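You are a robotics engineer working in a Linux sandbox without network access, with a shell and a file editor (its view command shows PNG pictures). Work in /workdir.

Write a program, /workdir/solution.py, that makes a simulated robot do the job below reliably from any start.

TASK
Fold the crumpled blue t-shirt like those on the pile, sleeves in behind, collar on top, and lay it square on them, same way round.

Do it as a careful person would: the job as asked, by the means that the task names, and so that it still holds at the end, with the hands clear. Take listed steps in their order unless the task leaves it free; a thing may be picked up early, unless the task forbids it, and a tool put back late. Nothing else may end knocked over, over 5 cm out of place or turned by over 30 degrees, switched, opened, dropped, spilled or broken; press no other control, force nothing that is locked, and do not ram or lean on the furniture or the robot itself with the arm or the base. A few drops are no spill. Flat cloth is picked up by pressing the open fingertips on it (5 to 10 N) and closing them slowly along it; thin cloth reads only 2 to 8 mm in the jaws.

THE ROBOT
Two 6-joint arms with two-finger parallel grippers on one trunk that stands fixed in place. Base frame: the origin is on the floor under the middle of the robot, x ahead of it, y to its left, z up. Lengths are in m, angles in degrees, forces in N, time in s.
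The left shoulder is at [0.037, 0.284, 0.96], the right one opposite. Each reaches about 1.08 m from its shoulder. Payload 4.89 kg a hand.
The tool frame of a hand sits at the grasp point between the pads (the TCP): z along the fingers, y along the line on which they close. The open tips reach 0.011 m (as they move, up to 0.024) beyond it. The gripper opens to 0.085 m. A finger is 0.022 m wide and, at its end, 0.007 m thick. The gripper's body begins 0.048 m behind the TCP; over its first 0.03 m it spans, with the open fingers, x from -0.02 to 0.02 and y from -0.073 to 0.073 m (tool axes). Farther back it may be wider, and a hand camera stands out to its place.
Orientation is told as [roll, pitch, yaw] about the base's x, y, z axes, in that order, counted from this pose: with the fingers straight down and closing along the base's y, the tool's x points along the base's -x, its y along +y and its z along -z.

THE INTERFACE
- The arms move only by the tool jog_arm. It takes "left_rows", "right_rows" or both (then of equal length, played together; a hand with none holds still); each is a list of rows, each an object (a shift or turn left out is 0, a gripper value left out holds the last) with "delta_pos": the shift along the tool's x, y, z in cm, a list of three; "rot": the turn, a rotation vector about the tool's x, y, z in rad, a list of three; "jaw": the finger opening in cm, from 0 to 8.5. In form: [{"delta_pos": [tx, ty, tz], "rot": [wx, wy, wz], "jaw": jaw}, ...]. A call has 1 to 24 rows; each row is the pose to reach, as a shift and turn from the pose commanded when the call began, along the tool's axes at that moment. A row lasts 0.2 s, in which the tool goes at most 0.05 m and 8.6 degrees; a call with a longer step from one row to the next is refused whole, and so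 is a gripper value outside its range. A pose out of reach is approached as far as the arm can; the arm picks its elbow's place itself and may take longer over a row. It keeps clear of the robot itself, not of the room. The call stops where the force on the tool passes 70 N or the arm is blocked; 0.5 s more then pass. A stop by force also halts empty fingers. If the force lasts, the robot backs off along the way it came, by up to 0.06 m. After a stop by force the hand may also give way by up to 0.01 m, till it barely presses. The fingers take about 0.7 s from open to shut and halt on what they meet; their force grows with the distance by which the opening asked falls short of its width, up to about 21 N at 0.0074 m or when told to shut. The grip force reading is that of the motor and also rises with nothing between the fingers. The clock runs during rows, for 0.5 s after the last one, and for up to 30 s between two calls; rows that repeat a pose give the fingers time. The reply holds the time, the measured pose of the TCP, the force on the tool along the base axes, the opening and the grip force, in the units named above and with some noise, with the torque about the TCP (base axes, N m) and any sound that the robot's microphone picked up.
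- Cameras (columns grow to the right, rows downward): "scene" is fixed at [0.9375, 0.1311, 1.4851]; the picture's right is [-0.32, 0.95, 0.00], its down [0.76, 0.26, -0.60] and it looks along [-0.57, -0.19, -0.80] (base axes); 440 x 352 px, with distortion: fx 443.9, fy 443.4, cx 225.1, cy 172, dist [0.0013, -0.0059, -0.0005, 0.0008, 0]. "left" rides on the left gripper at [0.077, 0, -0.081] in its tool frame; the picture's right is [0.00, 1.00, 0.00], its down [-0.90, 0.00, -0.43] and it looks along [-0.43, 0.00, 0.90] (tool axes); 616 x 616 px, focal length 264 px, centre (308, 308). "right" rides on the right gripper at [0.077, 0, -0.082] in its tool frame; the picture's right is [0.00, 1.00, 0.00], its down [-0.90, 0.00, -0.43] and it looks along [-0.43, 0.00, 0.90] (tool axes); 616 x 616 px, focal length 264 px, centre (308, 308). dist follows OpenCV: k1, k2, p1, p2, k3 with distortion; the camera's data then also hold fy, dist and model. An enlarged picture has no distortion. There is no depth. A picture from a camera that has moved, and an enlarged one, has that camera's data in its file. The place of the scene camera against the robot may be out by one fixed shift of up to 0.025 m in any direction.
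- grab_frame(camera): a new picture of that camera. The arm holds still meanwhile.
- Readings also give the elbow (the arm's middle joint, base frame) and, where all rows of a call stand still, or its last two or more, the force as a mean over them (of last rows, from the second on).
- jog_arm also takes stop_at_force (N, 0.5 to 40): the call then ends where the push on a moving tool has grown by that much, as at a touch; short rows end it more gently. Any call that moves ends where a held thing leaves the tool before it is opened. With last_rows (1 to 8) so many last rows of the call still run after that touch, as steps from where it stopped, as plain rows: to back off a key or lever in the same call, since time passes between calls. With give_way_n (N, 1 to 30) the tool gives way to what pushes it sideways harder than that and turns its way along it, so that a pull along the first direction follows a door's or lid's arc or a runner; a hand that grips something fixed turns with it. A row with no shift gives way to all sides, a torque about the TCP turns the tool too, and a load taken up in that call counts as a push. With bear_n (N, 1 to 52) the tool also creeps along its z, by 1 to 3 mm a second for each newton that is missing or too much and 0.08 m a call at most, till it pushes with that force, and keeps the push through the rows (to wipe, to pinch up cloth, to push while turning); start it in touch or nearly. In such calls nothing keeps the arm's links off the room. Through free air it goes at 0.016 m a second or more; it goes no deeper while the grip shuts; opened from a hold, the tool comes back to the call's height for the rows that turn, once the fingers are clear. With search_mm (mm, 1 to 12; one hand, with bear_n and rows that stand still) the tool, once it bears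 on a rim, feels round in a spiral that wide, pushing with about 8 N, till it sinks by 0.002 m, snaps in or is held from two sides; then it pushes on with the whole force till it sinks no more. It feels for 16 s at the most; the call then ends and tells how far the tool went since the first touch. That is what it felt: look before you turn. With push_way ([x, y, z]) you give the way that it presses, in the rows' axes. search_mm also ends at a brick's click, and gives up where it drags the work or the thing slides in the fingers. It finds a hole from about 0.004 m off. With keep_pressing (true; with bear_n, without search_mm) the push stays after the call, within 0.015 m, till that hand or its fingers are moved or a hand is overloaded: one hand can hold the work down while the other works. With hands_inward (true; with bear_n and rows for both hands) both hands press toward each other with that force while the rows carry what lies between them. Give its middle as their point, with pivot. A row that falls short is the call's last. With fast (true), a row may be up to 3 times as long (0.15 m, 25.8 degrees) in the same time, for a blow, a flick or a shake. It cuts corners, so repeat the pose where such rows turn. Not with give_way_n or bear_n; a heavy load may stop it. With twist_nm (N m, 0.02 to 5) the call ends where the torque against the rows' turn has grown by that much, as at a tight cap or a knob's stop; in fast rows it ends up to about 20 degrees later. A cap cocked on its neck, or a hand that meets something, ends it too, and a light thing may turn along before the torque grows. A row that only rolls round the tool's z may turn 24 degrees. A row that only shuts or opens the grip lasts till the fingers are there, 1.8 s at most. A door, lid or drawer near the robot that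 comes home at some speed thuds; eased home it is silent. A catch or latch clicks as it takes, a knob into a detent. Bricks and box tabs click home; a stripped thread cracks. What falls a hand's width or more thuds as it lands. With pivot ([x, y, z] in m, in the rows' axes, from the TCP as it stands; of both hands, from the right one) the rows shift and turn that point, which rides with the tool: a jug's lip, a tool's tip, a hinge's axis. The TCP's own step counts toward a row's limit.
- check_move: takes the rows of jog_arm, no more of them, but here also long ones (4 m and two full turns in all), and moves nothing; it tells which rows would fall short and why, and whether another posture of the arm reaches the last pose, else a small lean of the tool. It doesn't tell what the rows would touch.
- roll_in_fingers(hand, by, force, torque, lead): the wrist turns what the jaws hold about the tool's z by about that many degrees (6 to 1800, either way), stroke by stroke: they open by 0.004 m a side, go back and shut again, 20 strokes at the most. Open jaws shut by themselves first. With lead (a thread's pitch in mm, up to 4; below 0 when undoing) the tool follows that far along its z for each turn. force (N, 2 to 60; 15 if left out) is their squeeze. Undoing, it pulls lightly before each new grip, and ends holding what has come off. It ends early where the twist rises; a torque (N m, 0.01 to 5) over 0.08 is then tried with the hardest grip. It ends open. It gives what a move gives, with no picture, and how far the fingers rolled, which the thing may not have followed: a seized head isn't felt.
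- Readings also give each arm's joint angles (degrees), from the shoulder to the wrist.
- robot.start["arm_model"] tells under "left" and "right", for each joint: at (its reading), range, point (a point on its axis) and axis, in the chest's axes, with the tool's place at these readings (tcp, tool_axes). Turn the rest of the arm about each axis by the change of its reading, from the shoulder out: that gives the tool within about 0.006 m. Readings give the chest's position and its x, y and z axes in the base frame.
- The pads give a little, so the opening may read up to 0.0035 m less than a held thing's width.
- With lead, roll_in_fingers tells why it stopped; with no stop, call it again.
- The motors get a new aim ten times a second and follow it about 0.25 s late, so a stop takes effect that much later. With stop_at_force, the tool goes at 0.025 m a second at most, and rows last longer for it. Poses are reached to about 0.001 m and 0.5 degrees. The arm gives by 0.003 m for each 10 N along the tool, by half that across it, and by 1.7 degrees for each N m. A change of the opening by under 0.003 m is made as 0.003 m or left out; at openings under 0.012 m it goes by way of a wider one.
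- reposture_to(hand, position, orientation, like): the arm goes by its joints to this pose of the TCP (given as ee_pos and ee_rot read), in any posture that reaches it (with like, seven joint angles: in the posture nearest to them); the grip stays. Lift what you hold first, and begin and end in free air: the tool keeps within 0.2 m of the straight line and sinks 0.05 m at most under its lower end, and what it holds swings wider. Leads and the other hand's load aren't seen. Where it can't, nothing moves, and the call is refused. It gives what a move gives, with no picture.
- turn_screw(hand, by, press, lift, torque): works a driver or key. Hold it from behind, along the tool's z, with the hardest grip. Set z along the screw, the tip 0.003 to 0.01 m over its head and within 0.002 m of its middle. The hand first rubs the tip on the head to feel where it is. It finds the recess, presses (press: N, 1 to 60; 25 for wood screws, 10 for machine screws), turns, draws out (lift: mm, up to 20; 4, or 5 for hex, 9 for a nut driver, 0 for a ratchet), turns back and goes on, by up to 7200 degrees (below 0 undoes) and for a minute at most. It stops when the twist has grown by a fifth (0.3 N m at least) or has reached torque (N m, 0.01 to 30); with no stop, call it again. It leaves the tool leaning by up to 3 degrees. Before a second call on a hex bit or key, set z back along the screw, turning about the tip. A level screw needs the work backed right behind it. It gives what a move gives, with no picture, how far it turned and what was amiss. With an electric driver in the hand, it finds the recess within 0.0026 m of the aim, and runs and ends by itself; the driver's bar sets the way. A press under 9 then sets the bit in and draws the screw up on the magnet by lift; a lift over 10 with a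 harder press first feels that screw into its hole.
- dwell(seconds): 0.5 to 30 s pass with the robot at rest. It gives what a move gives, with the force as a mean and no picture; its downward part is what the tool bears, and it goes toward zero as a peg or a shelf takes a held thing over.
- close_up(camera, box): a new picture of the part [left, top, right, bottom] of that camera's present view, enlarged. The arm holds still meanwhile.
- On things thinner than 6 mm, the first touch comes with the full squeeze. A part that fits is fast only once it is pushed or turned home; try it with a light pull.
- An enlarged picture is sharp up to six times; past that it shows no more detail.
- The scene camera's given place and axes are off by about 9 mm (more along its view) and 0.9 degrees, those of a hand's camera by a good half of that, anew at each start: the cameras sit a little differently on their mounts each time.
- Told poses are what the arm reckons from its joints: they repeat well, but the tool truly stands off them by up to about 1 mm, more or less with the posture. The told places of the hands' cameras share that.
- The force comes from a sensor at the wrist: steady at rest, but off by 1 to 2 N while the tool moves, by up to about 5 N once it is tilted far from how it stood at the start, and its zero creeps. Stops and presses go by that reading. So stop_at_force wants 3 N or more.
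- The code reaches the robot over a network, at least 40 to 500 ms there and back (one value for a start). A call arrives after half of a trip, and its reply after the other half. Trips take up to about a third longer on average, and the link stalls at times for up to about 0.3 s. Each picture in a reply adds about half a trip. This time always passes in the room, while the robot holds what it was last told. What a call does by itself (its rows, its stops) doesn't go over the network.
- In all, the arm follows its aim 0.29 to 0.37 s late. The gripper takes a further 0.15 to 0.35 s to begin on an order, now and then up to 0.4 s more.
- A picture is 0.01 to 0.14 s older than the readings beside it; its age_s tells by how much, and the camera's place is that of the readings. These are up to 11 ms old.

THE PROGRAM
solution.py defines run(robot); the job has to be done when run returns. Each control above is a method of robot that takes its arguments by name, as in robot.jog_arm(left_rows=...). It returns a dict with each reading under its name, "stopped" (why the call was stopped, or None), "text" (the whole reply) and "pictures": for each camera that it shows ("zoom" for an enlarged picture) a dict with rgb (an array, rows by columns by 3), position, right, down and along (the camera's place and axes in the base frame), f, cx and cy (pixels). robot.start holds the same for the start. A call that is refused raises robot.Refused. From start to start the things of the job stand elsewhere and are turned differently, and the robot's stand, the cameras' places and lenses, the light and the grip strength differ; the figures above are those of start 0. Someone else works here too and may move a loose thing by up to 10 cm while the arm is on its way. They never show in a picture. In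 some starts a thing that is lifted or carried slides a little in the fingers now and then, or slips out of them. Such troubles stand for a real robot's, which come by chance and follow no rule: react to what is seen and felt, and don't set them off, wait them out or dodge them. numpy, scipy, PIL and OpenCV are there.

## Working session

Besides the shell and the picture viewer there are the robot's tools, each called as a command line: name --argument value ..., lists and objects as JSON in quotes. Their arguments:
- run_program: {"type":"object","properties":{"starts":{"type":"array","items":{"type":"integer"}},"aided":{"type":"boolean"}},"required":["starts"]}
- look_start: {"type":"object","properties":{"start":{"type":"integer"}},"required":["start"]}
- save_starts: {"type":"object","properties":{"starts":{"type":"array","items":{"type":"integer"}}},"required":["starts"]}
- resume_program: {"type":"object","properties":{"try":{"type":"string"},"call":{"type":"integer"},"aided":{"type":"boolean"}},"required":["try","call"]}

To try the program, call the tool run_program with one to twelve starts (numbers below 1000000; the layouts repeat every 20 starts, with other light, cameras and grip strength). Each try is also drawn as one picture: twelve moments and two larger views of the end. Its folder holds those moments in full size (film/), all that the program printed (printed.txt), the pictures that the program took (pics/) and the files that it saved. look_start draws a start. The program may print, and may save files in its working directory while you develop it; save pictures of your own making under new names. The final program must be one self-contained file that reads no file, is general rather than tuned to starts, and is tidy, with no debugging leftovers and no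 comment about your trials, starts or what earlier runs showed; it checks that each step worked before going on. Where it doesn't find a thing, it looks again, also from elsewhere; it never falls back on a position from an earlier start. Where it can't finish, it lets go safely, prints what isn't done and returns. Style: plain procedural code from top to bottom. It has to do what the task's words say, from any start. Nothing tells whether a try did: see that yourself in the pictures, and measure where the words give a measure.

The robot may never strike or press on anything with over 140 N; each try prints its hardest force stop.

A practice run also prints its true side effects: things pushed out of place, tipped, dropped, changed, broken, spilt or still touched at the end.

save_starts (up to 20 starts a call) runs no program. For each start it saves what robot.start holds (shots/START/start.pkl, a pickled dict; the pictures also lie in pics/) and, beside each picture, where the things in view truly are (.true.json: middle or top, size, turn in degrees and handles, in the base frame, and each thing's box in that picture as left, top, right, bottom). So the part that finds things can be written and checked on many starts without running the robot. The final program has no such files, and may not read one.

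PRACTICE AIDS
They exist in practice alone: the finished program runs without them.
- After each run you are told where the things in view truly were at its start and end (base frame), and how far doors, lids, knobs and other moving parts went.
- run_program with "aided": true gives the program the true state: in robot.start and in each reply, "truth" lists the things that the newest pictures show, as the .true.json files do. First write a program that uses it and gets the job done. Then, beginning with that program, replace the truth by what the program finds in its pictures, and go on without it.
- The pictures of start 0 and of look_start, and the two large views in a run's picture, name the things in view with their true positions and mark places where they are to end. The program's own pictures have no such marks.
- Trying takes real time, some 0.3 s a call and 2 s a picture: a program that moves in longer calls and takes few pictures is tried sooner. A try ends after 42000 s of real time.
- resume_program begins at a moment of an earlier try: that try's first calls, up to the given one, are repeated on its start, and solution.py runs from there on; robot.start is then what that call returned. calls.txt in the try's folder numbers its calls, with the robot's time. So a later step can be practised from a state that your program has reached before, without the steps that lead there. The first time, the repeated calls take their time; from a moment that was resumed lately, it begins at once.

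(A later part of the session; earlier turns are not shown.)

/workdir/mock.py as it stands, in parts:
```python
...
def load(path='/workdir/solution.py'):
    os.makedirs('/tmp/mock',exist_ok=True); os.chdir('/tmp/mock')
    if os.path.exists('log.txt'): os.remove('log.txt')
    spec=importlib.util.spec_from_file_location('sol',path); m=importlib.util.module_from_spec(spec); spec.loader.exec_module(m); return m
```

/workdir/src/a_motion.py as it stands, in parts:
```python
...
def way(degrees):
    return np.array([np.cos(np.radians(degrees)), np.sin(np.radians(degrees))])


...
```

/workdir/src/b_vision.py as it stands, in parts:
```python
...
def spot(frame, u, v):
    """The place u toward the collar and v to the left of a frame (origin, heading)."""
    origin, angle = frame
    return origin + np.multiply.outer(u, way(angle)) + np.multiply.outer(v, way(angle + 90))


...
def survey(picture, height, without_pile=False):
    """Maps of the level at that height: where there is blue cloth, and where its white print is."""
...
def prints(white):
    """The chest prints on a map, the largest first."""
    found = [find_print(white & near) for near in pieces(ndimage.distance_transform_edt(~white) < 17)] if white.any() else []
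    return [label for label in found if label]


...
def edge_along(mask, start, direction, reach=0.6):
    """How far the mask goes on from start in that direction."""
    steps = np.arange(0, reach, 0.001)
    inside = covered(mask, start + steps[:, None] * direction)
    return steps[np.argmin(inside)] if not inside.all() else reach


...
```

```bash
cd /workdir && cat src/c_steps.py src/d_exp.py src/z_debug.py build.sh
```

```text
def look(hand):
    picture = state['robot'].grab_frame(camera=hand)['pictures'][hand]
    mark('picture', state.update(n=state['n'] + 1) or state['n'])
    return picture


def view_from(xy, height, lean=0):
    """A picture from the left hand's camera, held over xy."""
    target = np.array([xy[0], xy[1] - 0.077, height])
    rise = place('left') + max(0.0, min(0.1, height - place('left')[2])) * UP
    move({'left': [rise, target]}, speed=0.45, ends={'left': (-90, lean)}, jaw=8.5)
    return look('left')


def find_pile():
    """Measure where the pile lies, from straight above it."""
    guess = spot(state['pile'], 0.09, 0) if 'pile' in state else np.array([0.72, 0.55])
    for offset, height in (((0, 0), 1.22), ((0, 0), 1.4), ((0.1, 0.2), 1.35), ((0, -0.2), 1.35)):
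        over = guess + offset
        for _ in range(2):
            cloth, white = survey(view_from(over, height), PILE_TOP)
            fits = [fit_outline(cloth, FOLDED, label['frame'], 0.015, 4) for label in prints(white)]
            mark('pile', [(np.round(f[0], 3), round(f[1], 1), round(miss, 4)) for f, miss in fits])
            frames = [frame for frame, miss in fits if miss < 0.009]
            if not frames:
                break
            frame = min(frames, key=lambda f: np.linalg.norm(spot(f, 0.09, 0) - guess))
            if np.abs(spot(frame, 0.09, 0) - over).max() < 0.08:
                state['pile'] = frame
                state['pile_box'] = np.append(pile_corners().min(0), TOP), np.append(pile_corners().max(0), PILE_TOP)
                return
            over, height = spot(frame, 0.09, 0), 1.22
    raise Failed('the pile is not to be found')


def find_cloth(level=TOP + 0.006):
    """The maps of the shirt and of its print, seen from above the free part of the table."""
    for over, height, lean in (((0.7, 0.28), 1.28, 11), ((0.72, 0.4), 1.45, 0), ((0.72, 0.75), 1.45, 0)):
        cloth, white = survey(view_from(over, height, lean), level, without_pile=True)
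        if pieces(cloth):
            return pieces(cloth)[0], white & pieces(cloth)[0]
    raise Failed('the shirt is not to be found')


def find_strip(level):
    """The frame, the two side edges and the near end of a shirt whose sides are folded in."""
    cloth, white = find_cloth(level)
    if not prints(white):
        raise Failed('the print does not show')
    frame = prints(white)[0]['frame']
    for _ in range(2):
        end = -edge_along(cloth, frame[0], way(frame[1] + 180))
        stations = np.linspace(end + 0.04, 0.2, 12)
        left, right = (np.array([edge_along(cloth, p, way(frame[1] + side)) for p in spot(frame, stations, 0)]) for side in (90, -90))
        slope, middle = np.polyfit(stations, (left - right) / 2, 1)
        frame = spot(frame, 0, middle), frame[1] + np.degrees(slope)
    collar, miss = fit_outline(cloth, COLLAR, frame, 0.05, 8)
    along, aside = local(frame, spot(collar, NECK, 0)) - (NECK, 0)
    mark('strip', np.round(frame[0], 3), round(frame[1], 1), 'end', round(end, 3), 'collar', round(along, 3), round(aside, 3), round(miss, 4),
         'widths', (1000 * (left + right)).astype(int))
    return {'cloth': cloth, 'frame': (spot(frame, along, 0), frame[1]), 'end': end - along, 'widths': left + right, 'aside': aside}


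def side_of(shirt, u, side, inset):
    """The place at u that lies inset from the shirt's left (side 1) or right (-1) edge."""
    frame = shirt['frame']
    reach = np.median([edge_along(shirt['cloth'], spot(frame, u + d, 0), way(frame[1] + 90 * side)) for d in (-0.01, 0, 0.01)])
    return spot(frame, u, side * (reach - inset))


# ---------------------------------------------------------------- handling cloth

OUTWARD = {'left': (-25, 35), 'right': (55, 45)}      # aims that keep the two arms apart


def at(xy, z):
    return np.append(xy, z)


def pinch_aims(spots):
    """Aims with room for the hands at their spots (hand -> point, heading, yaw wished), leaning little."""
    costs = {}
    for hand, (point, along, yaw) in spots.items():
        other = body(OTHER[hand]) + (9 if OTHER[hand] in spots else 0)
        costs[hand] = crowding(hand, point, other) + (LEANS / 15) ** 2 + (wrap(YAWS - along, 180) / 20) ** 2
        costs[hand] += (wrap(YAWS - aim_of(hand)[0]) / 120) ** 2 if yaw is None else (wrap(YAWS - yaw) / 60) ** 2
    chosen = {hand: cost.argmin() for hand, cost in costs.items()}
    if len(spots) == 2:
        lefts = np.argsort(costs['left'])[:16]
        pairs = np.array([costs['left'][k] + costs['right'] + sum(
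            crowding('right', spots['right'][0] + d * UP, body('left', spots['left'][0] + d * UP, FRAMES[k])) for d in (0, 0.06)) for k in lefts])
        chosen = {'left': lefts[pairs.min(1).argmin()], 'right': pairs.min(0).argmin()}
    bodies = {hand: body(hand, spots[hand][0], FRAMES[chosen[hand]]) if hand in spots else body(hand) for hand in HANDS}
    if any(room(hand, spots[hand][0], FRAMES[[k]], bodies[OTHER[hand]])[0] < 0.005 for hand, k in chosen.items()):
        raise Failed('the cloth lies out of reach')
    return {hand: (YAWS[k], LEANS[k]) for hand, k in chosen.items()}


def pinch(spots, opening=3.5, level=TOP, depth=0.0, force=4, lift=0.04):
    """Pinch up the cloth at the spots (hand -> xy, heading that the jaws close across, yaw wished or None)."""
    aims = pinch_aims({hand: (at(xy, level + 0.025), along, yaw) for hand, (xy, along, yaw) in spots.items()})
    frames = {hand: aimed(*aim) for hand, aim in aims.items()}
    touch = {hand: at(spots[hand][0], level) - 0.0235 * f[:, 2] + 0.011 * abs(f[2, 0]) * UP for hand, f in frames.items()}
    move({hand: [p + (0.07 + depth) * UP, p + (0.012 + depth) * UP] for hand, p in touch.items()},
         speed=0.4, ends=aims, like=aims, jaw=opening)
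    for hand in spots:
        play({hand: [(touch[hand] + d * UP, frames[hand]) for d in np.arange(0.008 + depth, -0.0081, -0.004)]}, stop_at_force=force)
        mark('pinch', hand, np.round(spots[hand][0], 3), aims[hand], 'z %.4f' % (place(hand)[2] - touch[hand][2]))
    grip(spots, 0)
    shift({hand: lift * UP for hand in spots}, speed=0.1)
    if not all(holds(hand) for hand in spots):
        raise Failed('the fingers caught no cloth')


def release(*hands):
    grip(hands, 2.5)
    shift({hand: 0.06 * UP - 0.04 * axes(hand)[:, 2] for hand in hands}, speed=0.24)


def stretch(limit):
    """Draw the right hand away from the left until the cloth is taut; the distance between the hands then."""
    gap = place('left') - place('right')
    move({'right': [place('left') - unit(gap) * limit]}, speed=0.1, stop_at_force=3)
    span = np.linalg.norm(place('left') - place('right'))
    mark('span', round(span, 3), kind('left'), kind('right'))
    return span


def carry(lefts, rights, span, **options):
    """Move the left hand through its points and the right through its (y, z), span nearer to the robot."""
    lefts, rights = np.array(lefts, float), np.array(rights, float)
    x = lefts[:, 0] - np.sqrt(span ** 2 - ((lefts[:, 1:] - rights) ** 2).sum(1))
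    move({'left': lefts, 'right': np.c_[x, rights]}, like=OUTWARD, **options)


def rest_right():
    move({'right': [(0.29, -0.16, 1.08)]}, speed=0.45, like={'right': (20, 0)})


def park():
    """Bring the right hand round the near edge of the panel."""
    here = place('right')
    if here[0] > 0.43 and here[1] > -0.38:
        shift({'right': [0, -0.38 - here[1], 0]})
    shift({'right': [0.32 - here[0], 0, 0]})
    move({'right': [(0.28, -0.2, 1.1)]}, speed=0.45, ends={'right': (20, 0)})


# ---------------------------------------------------------------- the job

def take_diagonal(xy, along):
    """Hang the shirt from the left hand's pinch at xy, and take the point that hangs lowest with the right."""
    pinch({'left': (xy, along, -30)}, opening=3)
    move({'left': [(0.6, 0.16, 1.2), (0.52, 0.18, 1.56)], 'right': [place('right'), (0.3, -0.22, 1.12)]}, speed=0.32)
    move({'left': [(0.64, 0.23, 1.41), (0.95, 0.35, 1.02)], 'right': [place('right'), (0.42, 0.1, 1.1)]}, ends={'right': (30, 15)})
    tail = pieces(survey(look('right'), TOP + 0.006, without_pile=True)[0])
    if not tail:
        raise Failed('the end of the hanging shirt is not to be seen')
    pinch({'right': (*tip_toward(GRID[tail[0]], way(205)), 40)})


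def lay_diagonal():
    """Stretch the shirt between the hands and draw it onto the table, so that its far shoulder lies free."""
    carry([(0.95, 0.36, 1.08), (0.94, 0.38, 1.2)], [(0.16, 0.95), (0.14, 1.18)], 0.6, speed=0.32)
    span = stretch(0.78) - 0.02
    carry([(0.94, 0.47, 1.27)], [(0.22, 1.25)], span)
    carry([(0.95, 0.2, 1.1), (0.97, -0.09, 0.85)], [(0.02, 1.08), (-0.14, 0.93)], span, speed=0.3)
    release('left')


def take_shoulder():
    points = GRID[find_cloth()[0]]
    distance = np.linalg.norm(np.c_[points, np.full(len(points), TOP)] - place('right'), axis=1)
    ring = points[np.abs(distance - 0.572) < 0.005]
    if not len(ring):
        raise Failed('the shirt is not spread far enough')
    edge = ring[np.argmax(ring[:, 1])]
    xy = points[np.linalg.norm(points - edge, axis=1) < 0.04].mean(0)
    pinch({'left': (xy, 0, 0)})


def lay_side(v):
    """Hang the shirt by one side and draw it onto the table."""
    carry([(0.88, 0.3, 1.15)], [(0.1, 1.15)], 0.52, speed=0.32)
    span = stretch(0.66) - 0.012
    carry([(0.92, 0.35, 1.29), (0.96, 0.47, 1.31)], [(0.15, 1.27), (0.34, 1.24)], span, speed=0.3)
    sag = 0.05 * (v % 2)
    carry([(0.96, 0.15, 1.02 + sag), (0.965, -0.11, 0.78)], [(0.08, 0.99 + sag), (-0.135, 0.78)], span, speed=0.24 if v % 4 < 2 else 0.42)
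    release(*HANDS)
    rest_right()


def find_flat():
    cloth, white = find_cloth()
    if not prints(white):
        raise Failed('the print does not show')
    label = prints(white)[0]
    collar, miss = fit_outline(cloth, COLLAR, label['frame'], 0.05, 12)
    mark('flat', np.round(label['frame'][0], 3), label['frame'][1], {k: round(label[k], 3) for k in ('width', 'height', 'skew')},
         'collar', np.round(local(label['frame'], collar[0]), 3), round(collar[1], 1), round(miss, 4))
    if abs(label['frame'][1]) > 30:
        raise Failed('the shirt lies askew')
    return cloth, label['frame'], collar


def fold_sides(cloth, frame, collar, v):
    """Lift the shirt by its left fold line and lay it down over its right side, both sleeves behind."""
    start = spot(collar, 0.17, WIDTH / 2)
    shoulder = start + (edge_along(cloth, start, way(collar[1]), 0.1) - 0.02) * way(collar[1])
    back = way(frame[1] + 180)
    reach = min(edge_along(cloth, shoulder + 0.3 * back, back) + 0.3 - 0.035, (shoulder[0] - TABLE[0][0] - 0.02) / -back[0])
    pinch({'right': (shoulder + reach * back, frame[1] + 15, 30)}, lift=0.03)
    move({'right': [place('right')]}, ends={'right': OUTWARD['right']})
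    pinch({'left': (shoulder, frame[1], -10)})
    fold = pile_corners()[:, 1].min() - 0.03 - WIDTH
    span = stretch(reach + 0.06) - 0.008
    track = [(0.12, 0.92), (0.11, 1.15), (min(fold + 0.15, 0.2), 1.25)]
    carry([(0.98, *p) for p in track], track, span, speed=0.24)
    turn = TOP + WIDTH + (0.014, 0.0, 0.028)[v % 3]
    look('scene')
    track = [(fold - 0.07, turn), (fold + 0.02, turn), (fold + WIDTH, TOP + 0.032)]
    carry([(0.98, *p) for p in track], track, span, speed=0.16)
    release(*HANDS)
    rest_right()


def take_cross(shirt):
    angle = shirt['frame'][1]
    ends = {hand: side_of(shirt, -0.087, side, 0.02) for hand, side in zip(HANDS, (1, -1))}
    pinch({hand: (xy, angle + 90, -90) for hand, xy in ends.items()}, depth=0.008, force=5)
    return np.linalg.norm(ends['left'] - ends['right']) / 2


def tuck_hem(shirt):
    """Lift the strip by its cross fold and lay it down over its hem."""
    half = take_cross(shirt)
    y = (place('left')[1] + place('right')[1]) / 2
    for track in [(0.73, 1.0), (0.77, TOP + 0.335)], [(0.43, TOP + 0.04)]:
        move({hand: [(x, y + side * half, z) for x, z in track] for hand, side in zip(HANDS, (1, -1))}, speed=0.18,
             like={hand: (-90, 0) for hand in HANDS})
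        look('right')
    release(*HANDS)
    rest_right()


def steady(hand, points, others):
    """The one aim that leaves the most room all along the points, and that room."""
    rooms = np.min([room(hand, p, FRAMES, o) for p, o in zip(points, others)], 0)
    best = np.argmax(np.minimum(rooms, 0.025) - 0.0005 * turning(-90, 0)[:, 0])
    return (YAWS[best], LEANS[best]), rooms[best]


SWING = [[(0.412, 1.202), (0.552, 1.166), (0.678, 1.094), (0.639, 1.213), (0.662, 1.07), (0.672, 0.979), (0.632, 0.903), (0.602, 0.877), (0.52, 0.82)],
         [(0.487, 1.17), (0.355, 1.197), (0.457, 1.246), (0.567, 1.158), (0.691, 1.15), (0.624, 1.159), (0.664, 1.02), (0.623, 0.883), (0.57, 0.84), (0.52, 0.82)]]


def swing_on(shirt, v):
    half = take_cross(shirt)
    find = np.array(SWING[v // 2 % 2])
    for push in np.arange(0.06, -0.2, -0.01):
        u = find[:, 0] - 0.51 + CROSS + push * np.minimum(1, np.arange(len(find))[::-1] / 3)
        tracks = {hand: np.c_[spot(state['pile'], u, side * half), find[:, 1]] for hand, side in zip(HANDS, (1, -1))}
        aim, space = steady('right', tracks['right'], [body('left', p, aimed(-90, 0)) + [0, 0.05, 0] for p in tracks['left']])
        if space > 0.015:
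            break
    aims = {'right': aim, 'left': steady('left', tracks['left'], [body('right', p, aimed(*aim)) for p in tracks['right']])[0]}
    mark('swing', round(push, 2), aims)
    move({hand: [(0.68, place(hand)[1], 1.0), (0.66, place(hand)[1] + 0.03, 1.2), tracks[hand][0] + 0.01 * UP] for hand in HANDS}, ends=aims, like=aims)
    call('dwell', seconds=1.0)
    look('left')
    play({hand: [(p, aimed(*aims[hand])) for p in tracks[hand]] for hand in HANDS}, fast=True)
    release(*HANDS)
    rest_right()


def slide_on(shirt, walk):
    angle, pile = shirt['frame'][1], state['pile']
    near = shirt['end'] + 0.02
    pinch({'left': (side_of(shirt, 0.19, 1, 0.012), angle, 0),
           'right': (side_of(shirt, near + 0.01, 1, 0.022) - 0.01 * way(angle), angle + 90, -100)}, depth=0.02, force=6)
    span = np.linalg.norm(place('left') - place('right'))
    goal = spot(pile, CROSS + 0.02, WIDTH / 2 - 0.015)
    short = max(0.0, goal[1] + 0.42 - np.sqrt(1.05 ** 2 - (goal[0] - 0.06) ** 2))
    right = goal - short * way(pile[1] + 90)
    left = right + span * way(pile[1] + (np.degrees(np.arcsin(min(short / span, 0.5))) if walk else 0))
    z = PILE_TOP + 0.065
    paths = {hand: [at(0.8 * place(hand)[:2] + 0.2 * end, z), at(0.2 * place(hand)[:2] + 0.8 * end, z), at(end, z - 0.02)]
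             for hand, end in zip(HANDS, (left, right))}
    move(paths, speed=0.12, like={'left': aim_of('left'), 'right': (-100, -20)})
    release(*HANDS)
    rest_right()
    view_from(spot(pile, 0.09, -0.05), 1.2)
    xy = right + 0.005 * way(pile[1]) if walk else right + 0.16 * way(pile[1]) + 0.003 * way(pile[1] + 90)
    pinch({'left': (xy, pile[1], 0)}, level=PILE_TOP, depth=0.02, force=6, lift=0.02)
    shift({'left': at(short * way(pile[1] + 90), 0)}, speed=0.08)
    release('left')


def run(robot):
    state.update(robot=robot, reading=robot.start, n=0)
    xs = [0.5912, 0.5376, 0.5919, 0.6207, 0.5693, 0.5316, 0.6429, 0.533, 0.5365, 0.5884, 0.5279, 0.5452]
    v = int(np.argmin(np.abs(np.array(xs) - place('left')[0])))
    park()
    find_pile()
    take_diagonal(*tip_toward(GRID[find_cloth()[0]], way(100)))
    lay_diagonal()
    take_shoulder()
    lay_side(v)
    fold_sides(*find_flat(), v)
    shirt = find_strip(TOP + 0.008)
    if v % 2 == (v // 4) % 2:
        swing_on(shirt, v)
    else:
        tuck_hem(shirt)
        slide_on(find_strip(TOP + 0.014), v % 4 < 2)
    view_from(spot(state['pile'], 0.09, -0.02), 1.2)
    state['robot'].close_up(camera='left', box=[128, 0, 488, 360])

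import time, os
T0 = time.time()


def log(*a):
    with open('log.txt', 'a') as f:
        print(*a, file=f)


def truth():
    for t in state['reading'].get('truth', []) or []:
        if 'own_corners' in t:
            return t


def trace(name, r):
    state['n'] = state.get('n', 0) + 1
    if 'left_ee_pos' not in r:
        return
    t = truth()
    log(f"#{state['n']} t={r['time_s']} w={time.time()-T0:.0f}", *[f"{h[0]}:{r[h+'_ee_pos']} a({aim_of(h)[0]:.0f},{aim_of(h)[1]:.0f}) F{r[h+'_force']} w{1000*r[h+'_gripper_width']:.1f} g{r[h+'_gripper_force']}" for h in HANDS],
        '\n     T %s n%s open %s' % (t['own_corners'], t['neck'], t['lies_open']) if t else '')
    for k in r:
        if not k.startswith('stopped') and k not in ('text', 'time_s', 'truth', 'pictures', 'arm_model') and not k.startswith(('left_', 'right_', 'chest', 'left joints', 'right joints')):
            log('  !!', k, r[k])
    if r['stopped'] and 'as much as was asked' not in r['stopped']:
        log('  !! stopped:', r['stopped'])


def mark(*a):
    log('==', ' '.join(map(str, a)).replace('np.float64', '').replace('array', ''))


_run = run


def run(robot):
    try:
        _run(robot)
    except Exception as e:
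        import traceback
        log(traceback.format_exc())
        print('ERR', repr(e)[:100])


def kind(hand):
    t = truth()
    if t:
        d = np.linalg.norm(np.array(t['own_corners']) - place(hand), axis=1)
        return f'{hand[0]}{d.argmin()}:{d.min():.3f}'
cd /workdir; cat src/a_motion.py src/b_vision.py src/c_steps.py ${1:-src/d_exp.py} src/z_debug.py > solution.py
```

```bash
cd /workdir && ls runs | tail -30 && ls v | tail -30 && cat mock.py t1.py pv.py mont.py tl.py && ls runs/008_start4/pics runs/008_start4/film
```

```text
006_start4
006_start5
006_start6
006_start7
006_start8
006_start9
007_start0
007_start1
007_start10
007_start11
007_start2
007_start3
007_start4
007_start5
007_start6
007_start7
007_start8
007_start9
008_start0
008_start1
008_start10
008_start11
008_start2
008_start3
008_start4
008_start5
008_start6
008_start7
008_start8
008_start9
a.jpg
b.jpg
f0.66.png
f0.69.png
f0.70.png
r1.jpg
r2.jpg
starts0.jpg
starts1.jpg
starts2.jpg
starts3.jpg
"""Kinematic stand-in for the robot: checks row limits, reach and clearances, draws flat polygons."""
import numpy as np, cv2, pickle, sys, os, importlib.util, time
from scipy.spatial.transform import Rotation as Rot
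import kin
def aimof(f):
    y=np.arctan2(f[1,1],f[0,1])-np.pi/2
    return '(%d,%d)'%(round((np.degrees(y)+180)%360-180),round(np.degrees(np.arctan2(f[0,2]*np.cos(y)+f[1,2]*np.sin(y),-f[2,2]))))
class Refused(Exception): pass
class Mock:
    Refused=Refused
    def __init__(s,i=0,scene=None,verbose=True):
        s.start=pickle.load(open(f'/workdir/shots/{i}/start.pkl','rb'))
        s.p={h:np.array(s.start[h+'_ee_pos']) for h in ('left','right')}
        s.R={h:kin.rpy(*s.start[h+'_ee_rot']) for h in s.p}
        s.w={h:0.085 for h in s.p}; s.t=0; s.n=0; s.scene=scene; s.verbose=verbose; s.truth=None; s.j={}; s.cpu=time.process_time(); s.think=0
    def reply(s,stopped=None):
        r={'stopped':stopped,'text':'','time_s':round(s.t,1),'pictures':{}}
        for h in s.p:
            r[h+'_ee_pos']=s.p[h].round(4).tolist()
            r[h+'_ee_rot']=Rot.from_matrix(s.R[h]@kin.DOWN).as_euler('xyz',degrees=True).round(1).tolist()
            r[h+'_force']=[0,0,0]; r[h+'_gripper_width']=s.w[h]; r[h+'_gripper_force']=20
        if s.truth: r['truth']=s.truth(s)
        s.cpu=time.process_time()
        return r
    def jog_arm(s,left_rows=None,right_rows=None,fast=False,stop_at_force=None,**kw):
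        s.think+=time.process_time()-s.cpu
        s.n+=1; rows={h:r for h,r in (('left',left_rows),('right',right_rows)) if r}
        n={len(r) for r in rows.values()}; assert len(n)==1; n=n.pop(); assert 1<=n<=24
        if stop_at_force==3: n=int(n*0.55+0.5)
        p0,R0=dict(s.p),dict(s.R); worst={}; k=3 if fast else 1
        def w(name,v,i):
            if name not in worst or v<worst[name][0]: worst[name]=(v,i)
        for i in range(n):
            for h,r in rows.items():
                p=p0[h]+R0[h]@np.array(r[i].get('delta_pos',[0,0,0]))/100; R=R0[h]@Rot.from_rotvec(r[i].get('rot',[0,0,0])).as_matrix()
                if np.linalg.norm(p-s.p[h])>0.05*k or np.degrees(Rot.from_matrix(R@s.R[h].T).magnitude())>8.6*k: raise Refused(f'row {i} too far')
                s.p[h],s.R[h]=p,R
                if 'jaw' in r[i]: assert 0<=r[i]['jaw']<=8.5; s.w[h]=max(0.003,r[i]['jaw']/100)
            K={h:kin.ik(h,s.p[h],s.R[h]) for h in s.p}
            for h in rows:
                q=K[h]
                if q is None: w(h+' inner',-1,i); continue
                w(h+' reach',0.816-q['L']+0.012,i)
                if 'caps' not in q: continue
                w(h+' panel',kin.panel(q),i); w(h+' table',kin.table(q)+0.01,i)
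                w(h+' stand',kin.boxdist(q['caps'][2:6],np.array([-0.2,-0.6,0]),np.array([0.17,0.6,0.8]))-0.02,i)
                w(h+' sing',(q['sing']-0.2)/4,i); w(h+' j7',(175-abs(q['j'][6]))/300,i); w(h+' j4',(164-q['j'][3])/300,i)
                if h in s.j: w(h+' jump',(45*k-abs(q['j']-s.j[h]).max())/300,i)
                s.j[h]=q['j']
            if all(q and 'caps' in q for q in K.values()): w('arms',kin.armdist(K['left'],K['right'])-0.01,i)
        s.t+=0.2*n+0.9+(1.2 if n==1 else 0)+(0.8 if stop_at_force else 0)
        bad={a:(round(float(v),3),i) for a,(v,i) in worst.items() if v<0.014}
        if s.verbose or bad: print(s.n,'t=%.0f'%s.t,n,*[f'{h[0]}{s.p[h].round(2)}{aimof(s.R[h])}' for h in rows],'BAD '+str(bad) if bad else '')
        return s.reply('as much as was asked' if stop_at_force else None)
    def dwell(s,seconds): s.n+=1; s.t+=seconds; return s.reply()
    def picture(s,camera,box=None):
        s.n+=1; s.t+=0.4
        if camera=='scene': return {'pictures':{'scene':s.start['pictures']['scene']},'text':'','stopped':None}
        R=s.R[camera]; pic={'position':s.p[camera]+R@[0.077,0,-0.081],'right':R@[0,1,0],'down':R@[-0.9025,0,-0.4307],'along':R@[-0.4307,0,0.9025],'f':263.7,'cx':308.,'cy':308.}
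        if box is not None:
            z=616/max(box[2]-box[0],box[3]-box[1]); pic.update(f=263.7*z,cx=(308-box[0])*z,cy=(308-box[1])*z)
        u,v=np.meshgrid(np.arange(616),np.arange(616))
        d=pic['along']+((u-pic['cx'])/pic['f'])[...,None]*pic['right']+((v-pic['cy'])/pic['f'])[...,None]*pic['down']
        im=np.zeros((616,616,3),'u1'); im[:]=(150,145,130)
        def paint(poly,z,col):
            t=(z-pic['position'][2])/d[...,2]; P=pic['position'][:2]+d[...,:2]*t[...,None]
            m=np.zeros((1400,1600),'u1'); cv2.fillPoly(m,[((np.array(poly)[:,::-1]+[0.4,0])*1000).astype('i4')],1)
            k=cv2.remap(m,((P[...,1]+0.4)*1000).astype('f4'),(P[...,0]*1000).astype('f4'),cv2.INTER_NEAREST)
            im[(k>0)&(t>0)]=col
        paint([(0.41,-0.2),(1.21,-0.2),(1.21,1),(0.41,1)],0.74,(90,120,97))
        for item in s.scene(s): paint(*item)
        pic['rgb']=im; s.cpu=time.process_time()
        return {'pictures':{'zoom' if box is not None else camera:pic},'text':'','stopped':None}
    def grab_frame(s,camera): return s.picture(camera)
    def close_up(s,camera,box): return s.picture(camera,box)
    def check_move(s,**kw): return {'text':''}
BLUE=(60,78,105)
def load(path='/workdir/solution.py'):
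    os.makedirs('/tmp/mock',exist_ok=True); os.chdir('/tmp/mock')
    if os.path.exists('log.txt'): os.remove('log.txt')
    spec=importlib.util.spec_from_file_location('sol',path); m=importlib.util.module_from_spec(spec); spec.loader.exec_module(m); return m
import mock, numpy as np, sys, inspect
W=(230,230,240)
def dry(case,pile,verbose):
    m=mock.load()
    def poly(fr,pts): return m.spot(fr,*np.array(pts,float).T)
    def label(fr,z): return [(poly(fr,[(-.01,-.093),(-.01,.093),(.01,.093),(.01,-.093)]),z,W),(poly(fr,[(.025,-.012),(.025,.012),(.123,.025),(.123,-.025)]),z,W)]
    def folded(fr,end,z): return [(poly(fr,m.mirrored([(end,0),(end,.143),(.24,.143)]+m.NECKLINE)),z,mock.BLUE)]+label(fr,z)
    def scene(s):
        names=[f.function for f in inspect.stack()]; out=folded(pile,-0.097,0.779)
        def tri(tip,d):
            tip=np.array(tip); d=m.way(d); e=np.array([-d[1],d[0]]); return [([tip,tip+0.2*d+0.1*e,tip+0.2*d-0.1*e],0.745,mock.BLUE)]
        done=getattr(s,'done',set()); s.done=done
        if 'find_pile' in names: return out
        if 'take_diagonal' in names: return tri((0.56,0.19),25)+out
        if 'take_shoulder' in names: return [([(0.41,-0.14),(0.95,-0.1),(0.87,0.17),(0.77,0.28),(0.64,0.31),(0.48,0.33),(0.41,0.1)],0.745,mock.BLUE)]+out
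        if 'find_flat' in names:
            fr=(np.array([0.76,0.07]),-5.); return [(poly(fr,m.mirrored([(-.34,0),(-.34,.24),(0,.24),(-.01,.285),(.13,.35),(.215,.205)]+m.NECKLINE)),0.746,mock.BLUE)]+label(fr,0.746)+out
        if 'find_strip' in names:
            y=m.pile_corners()[:,1].min()-0.173; lv=[f.frame.f_locals['level'] for f in inspect.stack() if f.function=='find_strip'][0]
            return (folded((np.array([0.755,y]),1.),-0.34,lv) if lv<0.75 else folded((np.array([0.51,y]),1.),-0.09,lv))+out
        return tri((0.69,0.06),270)+out
    r=mock.Mock(case,scene,verbose=verbose)
    m.run(r); print('case',case,'think %.0f t %.0f'%(r.think,r.t)); 
    if verbose or 'Traceback' in open('log.txt').read(): print(''.join(l for l in open('log.txt') if not l.startswith('#')))
if __name__=='__main__':
    piles=[(np.array([0.61,0.515]),5.),(np.array([0.6,0.571]),-5.),(np.array([0.61,0.54]),0.)]
    for k,c in enumerate(map(int,sys.argv[2:])): dry(c,piles[c%3],k<int(sys.argv[1]))
"""python3 pv.py out cols height z y0 y1 files... : plan views with a y range"""
import sys, plan, mont
a=sys.argv
mont.mont([plan.view(f,float(a[4]),0.33,1.13,float(a[5]),float(a[6])) for f in a[7:]],a[1],int(a[2]),int(a[3]))
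import sys,cv2,numpy as np,glob
def mont(files,out,cols=4,h=400,rot=False,label=True):
    ims=[]
    for f in files:
        m=cv2.imread(f) if isinstance(f,str) else f
        if rot: m=m[::-1,::-1].copy()
        m=cv2.resize(m,(int(m.shape[1]*h/m.shape[0]),h),interpolation=cv2.INTER_AREA)
        if label and isinstance(f,str): cv2.putText(m,f.replace('runs/','').replace('pics/','').replace('start','s')[:-4],(3,14),0,0.45,(0,255,255),1)
        ims.append(m)
    w=max(m.shape[1] for m in ims)
    ims=[cv2.copyMakeBorder(m,0,0,0,w-m.shape[1],0) for m in ims]
    while len(ims)%cols: ims.append(np.zeros_like(ims[0]))
    cv2.imwrite(out,np.vstack([np.hstack(ims[i:i+cols]) for i in range(0,len(ims),cols)]),[cv2.IMWRITE_JPEG_QUALITY,88])
if __name__=='__main__':
    mont(sys.argv[4:],sys.argv[1],int(sys.argv[2]),abs(int(sys.argv[3])),int(sys.argv[3])<0)
"""python3 tl.py run first last : compact trace"""
import sys,re,numpy as np
L=open(f'runs/{sys.argv[1]}/log.txt').read().split('\n'); a,b=int(sys.argv[2]),int(sys.argv[3]); last=None
f=lambda v:' '.join('%4d'%round(1000*x) for x in v)
for i,l in enumerate(L):
    m=re.match(r'#(\d+) t=([\d.]+).* l:(\[.*?\]) a(\(.*?\)).*w([\d.]+) g.* r:(\[.*?\]) a(\(.*?\)).*w([\d.]+) g',l)
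    if m and a<=int(m[1])<=b:
        t=re.match(r'\s+T (\[\[.*\]\]) n(\[.*?\])',L[i+1]); s=' | '.join(map(f,eval(t[1])+[eval(t[2])])) if t else ''
        if t and last is not None and np.abs(np.array(eval(t[1]))-last).max()<0.006: continue
        if t: last=np.array(eval(t[1]))
        print(m[1],'L',f(eval(m[3])),'R',f(eval(m[6])),'||',s)
runs/008_start4/film:
00_0s.png
01_18s.png
02_30s.png
03_53s.png
04_67s.png
05_87s.png
06_100s.png
07_112s.png
08_126s.png
09_152s.png
10_174s.png
11_199s.png

runs/008_start4/pics:
000_left.json
000_left.png
000_right.json
000_right.png
000_scene.json
000_scene.png
005_left.json
005_left.png
007_left.json
007_left.png
017_right.json
017_right.png
033_left.json
033_left.png
051_left.json
051_left.png
067_scene.json
067_scene.png
076_left.json
076_left.png
084_right.json
084_right.png
087_right.json
087_right.png
093_left.json
093_left.png
106_left.json
106_left.png
117_left.json
117_left.png
118_zoom.json
118_zoom.png
```

View /workdir/runs/008_start4/film.png

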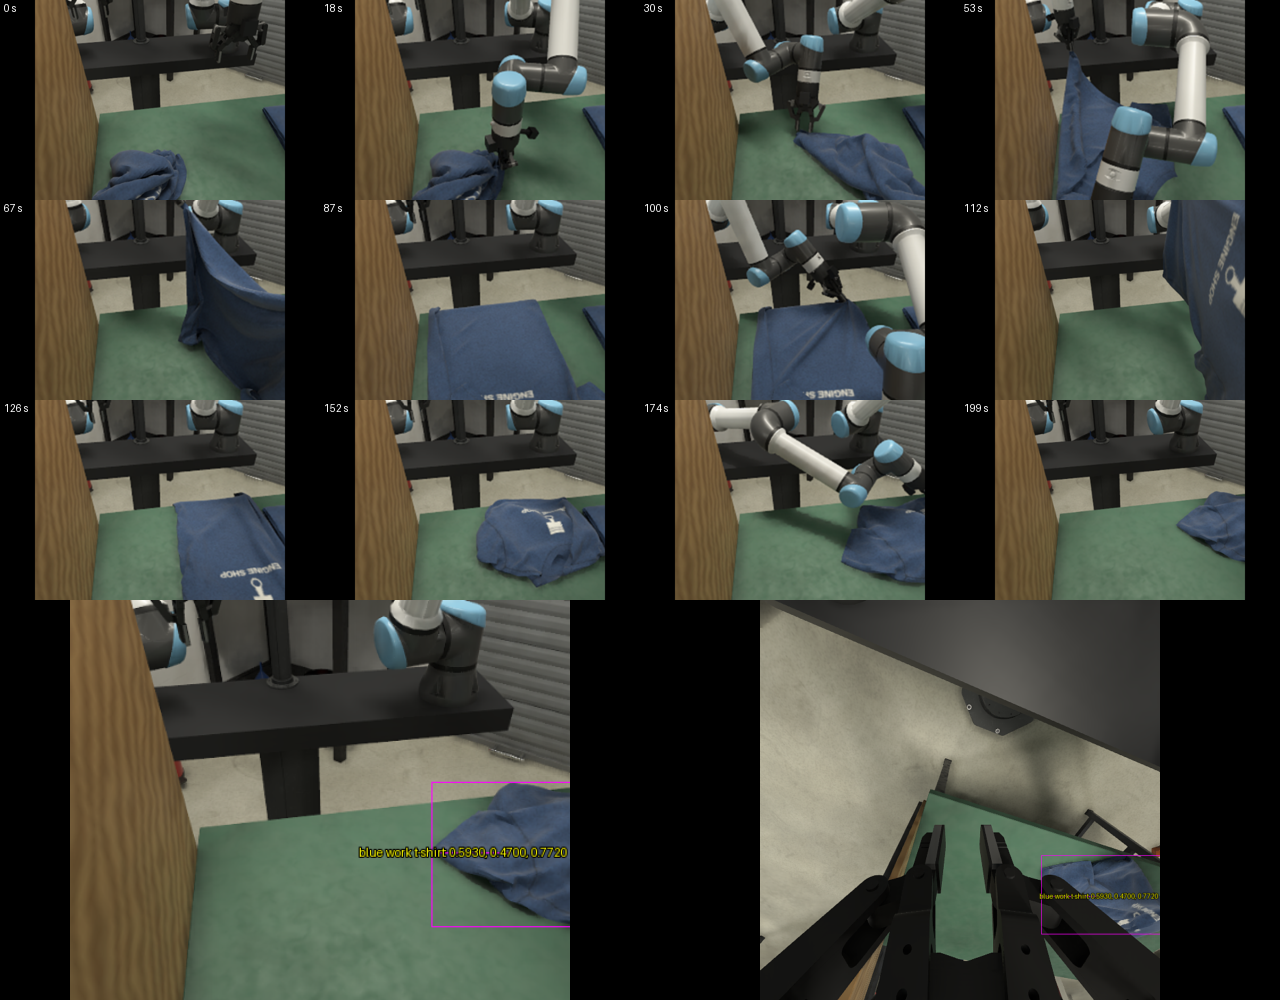

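View /workdir/start0/pics/000_scene.png

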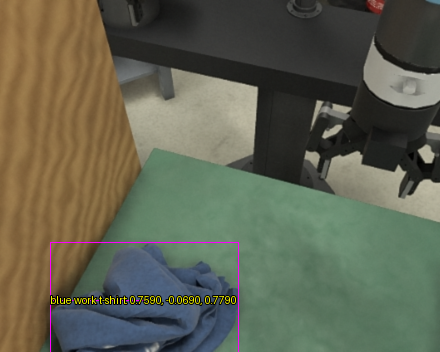

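```bash
cd /workdir && cat plan.py util.py | head -60 && cat > t5.py <<'EOF'
import sys,json,numpy as np,cv2,glob,mock
m=mock.load(); import os; os.chdir('/workdir')
def pic(f):
    d=json.load(open(f[:-4]+'.json')); p={k:np.array(v) if isinstance(v,list) else v for k,v in d.items()}
    p['rgb']=cv2.imread(f)[...,::-1]; return p
if __name__=='__main__':
  for s in range(12):
    f=sorted(glob.glob(f'runs/008_start{s}/pics/*_left.png'))[1]; p=pic(f)
    cloth,white=m.survey(p,m.PILE_TOP)
    for lab in m.prints(white):
        fr=lab['frame']
        e=lambda u,v,a:m.edge_along(cloth,m.spot(fr,u,v),m.way(fr[1]+a))
        print(s,np.round(p['position'],2),np.round(fr[0],3),round(fr[1],1),'w%.3f h%.3f'%(lab['width'],lab['height']),'near',[round(-e(0,v,180),3) for v in (-.1,0,.1)],'far',[round(e(0,v,0),3) for v in (-.12,-.075,0,.075,.12)],
          'L',[round(e(u,0,90),3) for u in (-.05,.08,.2)],'R',[round(e(u,0,-90),3) for u in (-.05,.08,.2)])
EOF
python3 -W ignore t5.py | sed 's/np.float64//g; s/[()]//g'
```

```text
"""python3 plan.py out cols height z files... : plan views (robot's view: +x up, +y left)"""
import sys, util, cv2, numpy as np, mont
def view(f,z=0.745,x0=0.33,x1=1.17,y0=-0.24,y1=0.56,s=0.0015):
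    im=util.rect(util.loadpic(f),z,x0,x1,y0,y1,s)[::-1,::-1,::-1].copy()
    for x in np.arange(0.3,1.3,0.1):
        for y in np.arange(-0.2,1.0,0.1):
            cv2.circle(im,(int((y1-y)/s),int((x1-x)/s)),1,(0,255,255),-1)
        cv2.putText(im,'%.1f'%x,(2,int((x1-x)/s)+4),0,0.4,(0,255,255),1)
    for y in np.arange(-0.2,1.0,0.2): cv2.putText(im,'%.1f'%y,(int((y1-y)/s)-10,im.shape[0]-4),0,0.4,(0,255,255),1)
    cv2.putText(im,f.replace('runs/','').replace('pics/','').replace('start','s')[:-4],(30,18),0,0.6,(0,0,255),2)
    return im
if __name__=='__main__':
    mont.mont([view(f,float(sys.argv[4])) for f in sys.argv[5:]],sys.argv[1],int(sys.argv[2]),int(sys.argv[3]))
import numpy as np, cv2, pickle, json
def proj(p, P):
    d=np.asarray(P,float)-np.asarray(p['position'])
    z=d@np.asarray(p['along']); x=d@np.asarray(p['right'])/z; y=d@np.asarray(p['down'])/z
    if 'dist' in p:
        k1,k2,p1,p2,k3=p['dist']; r2=x*x+y*y; k=1+k1*r2+k2*r2*r2+k3*r2**3
        x,y=x*k+2*p1*x*y+p2*(r2+2*x*x), y*k+p1*(r2+2*y*y)+2*p2*x*y
    return np.stack([p['cx']+p['f']*x,p['cy']+p.get('fy',p['f'])*y],-1),z
def ray(p,u,v):
    return np.asarray(p['along'])+np.asarray(p['right'])*(u-p['cx'])/p['f']+np.asarray(p['down'])*(v-p['cy'])/p.get('fy',p['f'])
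def hit(p,u,v,val,ax=2):
    r=ray(p,u,v); o=np.asarray(p['position']); return o+r*(val-o[ax])/r[ax]
def rect(p,z,x0=0.3,x1=1.3,y0=-0.4,y1=1.1,s=0.002):
    xs=np.arange(x0,x1,s); ys=np.arange(y0,y1,s)
    X,Y=np.meshgrid(xs,ys,indexing='ij')
    uv,d=proj(p,np.stack([X,Y,np.full_like(X,z)],-1))
    uv[d<0.01]=-100
    return cv2.remap(np.ascontiguousarray(p['rgb']),uv[...,0].astype('f4'),uv[...,1].astype('f4'),cv2.INTER_LINEAR)
def grid(im,x0=0.3,y0=-0.4,s=0.002):
    im=im.copy()
    for x in np.arange(-1,2,0.1):
        r=int(round((x-x0)/s))
        if 0<=r<im.shape[0]: cv2.line(im,(0,r),(8,r),(255,255,0),1); cv2.putText(im,'%.1f'%x,(10,r+4),0,0.35,(255,255,0),1)
        c=int(round((x-y0)/s))
        if 0<=c<im.shape[1]: cv2.line(im,(c,0),(c,8),(255,255,0),1); cv2.putText(im,'%.1f'%x,(c-10,20),0,0.35,(255,255,0),1)
        for y in np.arange(-1,2,0.1):
            c=int(round((y-y0)/s))
            if 0<=r<im.shape[0] and 0<=c<im.shape[1]: im[r,c]=(255,255,0)
    return im
def loadpic(path):
    p=json.load(open(path[:-4]+'.json')); p['rgb']=cv2.imread(path)[...,::-1].copy()
    for k in ('position','right','down','along'): p[k]=np.array(p[k])
    return p
def start(i): return pickle.load(open(f'/workdir/shots/{i}/start.pkl','rb'))
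def save(path,rgb): cv2.imwrite(path,np.ascontiguousarray(rgb[...,::-1]))
0 [0.72 0.55 1.3 ] [0.594 0.55 ] 2.5 w0.174 h0.122 near [-0.088, -0.085, -0.081] far [0.237, 0.257, 0.25, 0.259, 0.237] L [0.136, 0.134, 0.137] R [0.131, 0.131, 0.136]
1 [0.72 0.55 1.3 ] [0.609 0.57 ] 11.0 w0.175 h0.122 near [-0.087, -0.086, -0.08] far [0.238, 0.261, 0.252, 0.26, 0.238] L [0.134, 0.133, 0.138] R [0.132, 0.133, 0.138]
2 [0.72 0.55 1.3 ] [0.606 0.589] -1.5 w0.175 h0.123 near [-0.087, -0.085, -0.082] far [0.239, 0.262, 0.252, 0.262, 0.24] L [0.137, 0.134, 0.14] R [0.132, 0.133, 0.138]
3 [0.72 0.55 1.3 ] [0.598 0.566] 3.0 w0.176 h0.123 near [-0.089, -0.085, -0.082] far [0.242, 0.266, 0.254, 0.266, 0.244] L [0.136, 0.136, 0.139] R [0.135, 0.136, 0.142]
4 [0.72 0.55 1.3 ] [0.605 0.549] -2.0 w0.178 h0.124 near [-0.089, -0.086, -0.082] far [0.243, 0.268, 0.255, 0.266, 0.245] L [0.139, 0.135, 0.14] R [0.134, 0.136, 0.142]
5 [0.72 0.55 1.3 ] [0.601 0.579] 15.5 w0.177 h0.123 near [-0.089, -0.086, -0.081] far [0.243, 0.268, 0.255, 0.263, 0.242] L [0.135, 0.134, 0.138] R [0.134, 0.137, 0.143]
6 [0.72 0.55 1.3 ] [0.606 0.556] 5.5 w0.177 h0.124 near [-0.089, -0.087, -0.082] far [0.244, 0.266, 0.255, 0.266, 0.245] L [0.137, 0.135, 0.139] R [0.135, 0.137, 0.141]
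7 [0.72 0.55 1.3 ] [0.6   0.544] 4.0 w0.171 h0.119 near [-0.084, -0.083, -0.078] far [0.232, 0.251, 0.244, 0.254, 0.233] L [0.133, 0.13, 0.136] R [0.129, 0.13, 0.132]
8 [0.72 0.55 1.3 ] [0.606 0.522] -1.0 w0.174 h0.122 near [-0.089, -0.087, -0.083] far [0.24, 0.261, 0.252, 0.265, 0.24] L [0.139, 0.135, 0.139] R [0.134, 0.134, 0.138]
9 [0.72 0.55 1.3 ] [0.599 0.561] 4.5 w0.173 h0.122 near [-0.087, -0.085, -0.081] far [0.238, 0.259, 0.251, 0.261, 0.239] L [0.137, 0.135, 0.14] R [0.131, 0.131, 0.136]
10 [0.72 0.55 1.3 ] [0.602 0.53 ] 0.0 w0.175 h0.122 near [-0.087, -0.085, -0.079] far [0.24, 0.262, 0.252, 0.264, 0.24] L [0.137, 0.135, 0.139] R [0.132, 0.132, 0.137]
11 [0.72 0.55 1.3 ] [0.605 0.563] 4.5 w0.179 h0.124 near [-0.09, -0.089, -0.083] far [0.244, 0.27, 0.256, 0.267, 0.245] L [0.137, 0.137, 0.141] R [0.137, 0.137, 0.143]
```

```bash
cd /workdir && python3 mont.py v/a.jpg 2 616 runs/008_start4/pics/005_left.png runs/008_start0/pics/005_left.png; python3 - <<'EOF'
import json
print(json.load(open('/workdir/shots/0/pics/000_scene.true.json')) if False else '')
import glob
for f in glob.glob('/workdir/shots/4/pics/*true.json'): print(f, open(f).read()[:1800])
EOF
```

```text
/workdir/shots/4/pics/000_scene.true.json {"time_s": 0.0, "things": [{"name": "blue work t-shirt", "centre": [0.759, -0.069, 0.779], "corners": [[0.802, -0.19, 0.786], [0.903, -0.073, 0.743], [0.662, 0.062, 0.752], [0.625, -0.115, 0.746]], "top_z": 0.852, "own_corners": [[0.64, -0.013, 0.742], [0.715, -0.046, 0.742], [0.74, -0.135, 0.741], [0.692, 0.059, 0.741]], "lies_open": 0.14, "neck": [0.879, -0.091, 0.742], "box": [98, 262, 267, 355]}, {"name": "folded work t-shirt", "centre": [0.697, 0.54, 0.769], "size": [0.286, 0.372, 0.02], "yaw": -93.0, "tilt": 0, "foot_top_z": [0.76, 0.779], "box": [401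, 184, 455, 275]}, {"name": "folded work t-shirt", "centre": [0.689, 0.538, 0.749], "size": [0.286, 0.372, 0.02], "yaw": -95.0, "tilt": 0, "foot_top_z": [0.736, 0.762], "box": [400, 191, 455, 291]}]}
/workdir/shots/4/pics/000_right.true.json {"time_s": 0.0, "things": [{"name": "blue work t-shirt", "centre": [0.759, -0.069, 0.779], "corners": [[0.802, -0.19, 0.786], [0.903, -0.073, 0.743], [0.662, 0.062, 0.752], [0.625, -0.115, 0.746]], "top_z": 0.852, "own_corners": [[0.64, -0.013, 0.742], [0.715, -0.046, 0.742], [0.74, -0.135, 0.741], [0.692, 0.059, 0.741]], "lies_open": 0.14, "neck": [0.879, -0.091, 0.742], "box": [299, 371, 414, 485]}, {"name": "folded work t-shirt", "centre": [0.697, 0.54, 0.769], "size": [0.286, 0.372, 0.02], "yaw": -93.0, "tilt": 0, "foot_top_z": [0.76, 0.779], "box": [553, 349, 616, 458]}, {"name": "folded work t-shirt", "centre": [0.689, 0.538, 0.749], "size": [0.286, 0.372, 0.02], "yaw": -95.0, "tilt": 0, "foot_top_z": [0.736, 0.762], "box": [547, 332, 616, 441]}]}
/workdir/shots/4/pics/000_left.true.json {"time_s": 0.0, "things": [{"name": "blue work t-shirt", "centre": [0.759, -0.069, 0.779], "corners": [[0.802, -0.19, 0.786], [0.903, -0.073, 0.743], [0.662, 0.062, 0.752], [0.625, -0.115, 0.746]], "top_z": 0.852, "own_corners": [[0.64, -0.013, 0.742], [0.715, -0.046, 0.742], [0.74, -0.135, 0.741], [0.692, 0.059, 0.741]], "lies_open": 0.14, "neck": [0.879, -0.091, 0.742], "box": [38, 281, 211, 444]}, {"name": "folded work t-shirt", "centre": [0.697, 0.54, 0.769], "size": [0.286, 0.372, 0.02], "yaw": -93.0, "tilt": 0, "foot_top_z": [0.76, 0.779], "box": [412, 202, 616, 419]}, {"name": "folded work t-shirt", "centre": [0.689, 0.538, 0.749], "size": [0.286, 0.372, 0.02], "yaw": -95.0, "tilt": 0, "foot_top_z": [0.736, 0.762], "box": [400, 189, 616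, 391]}]}
```

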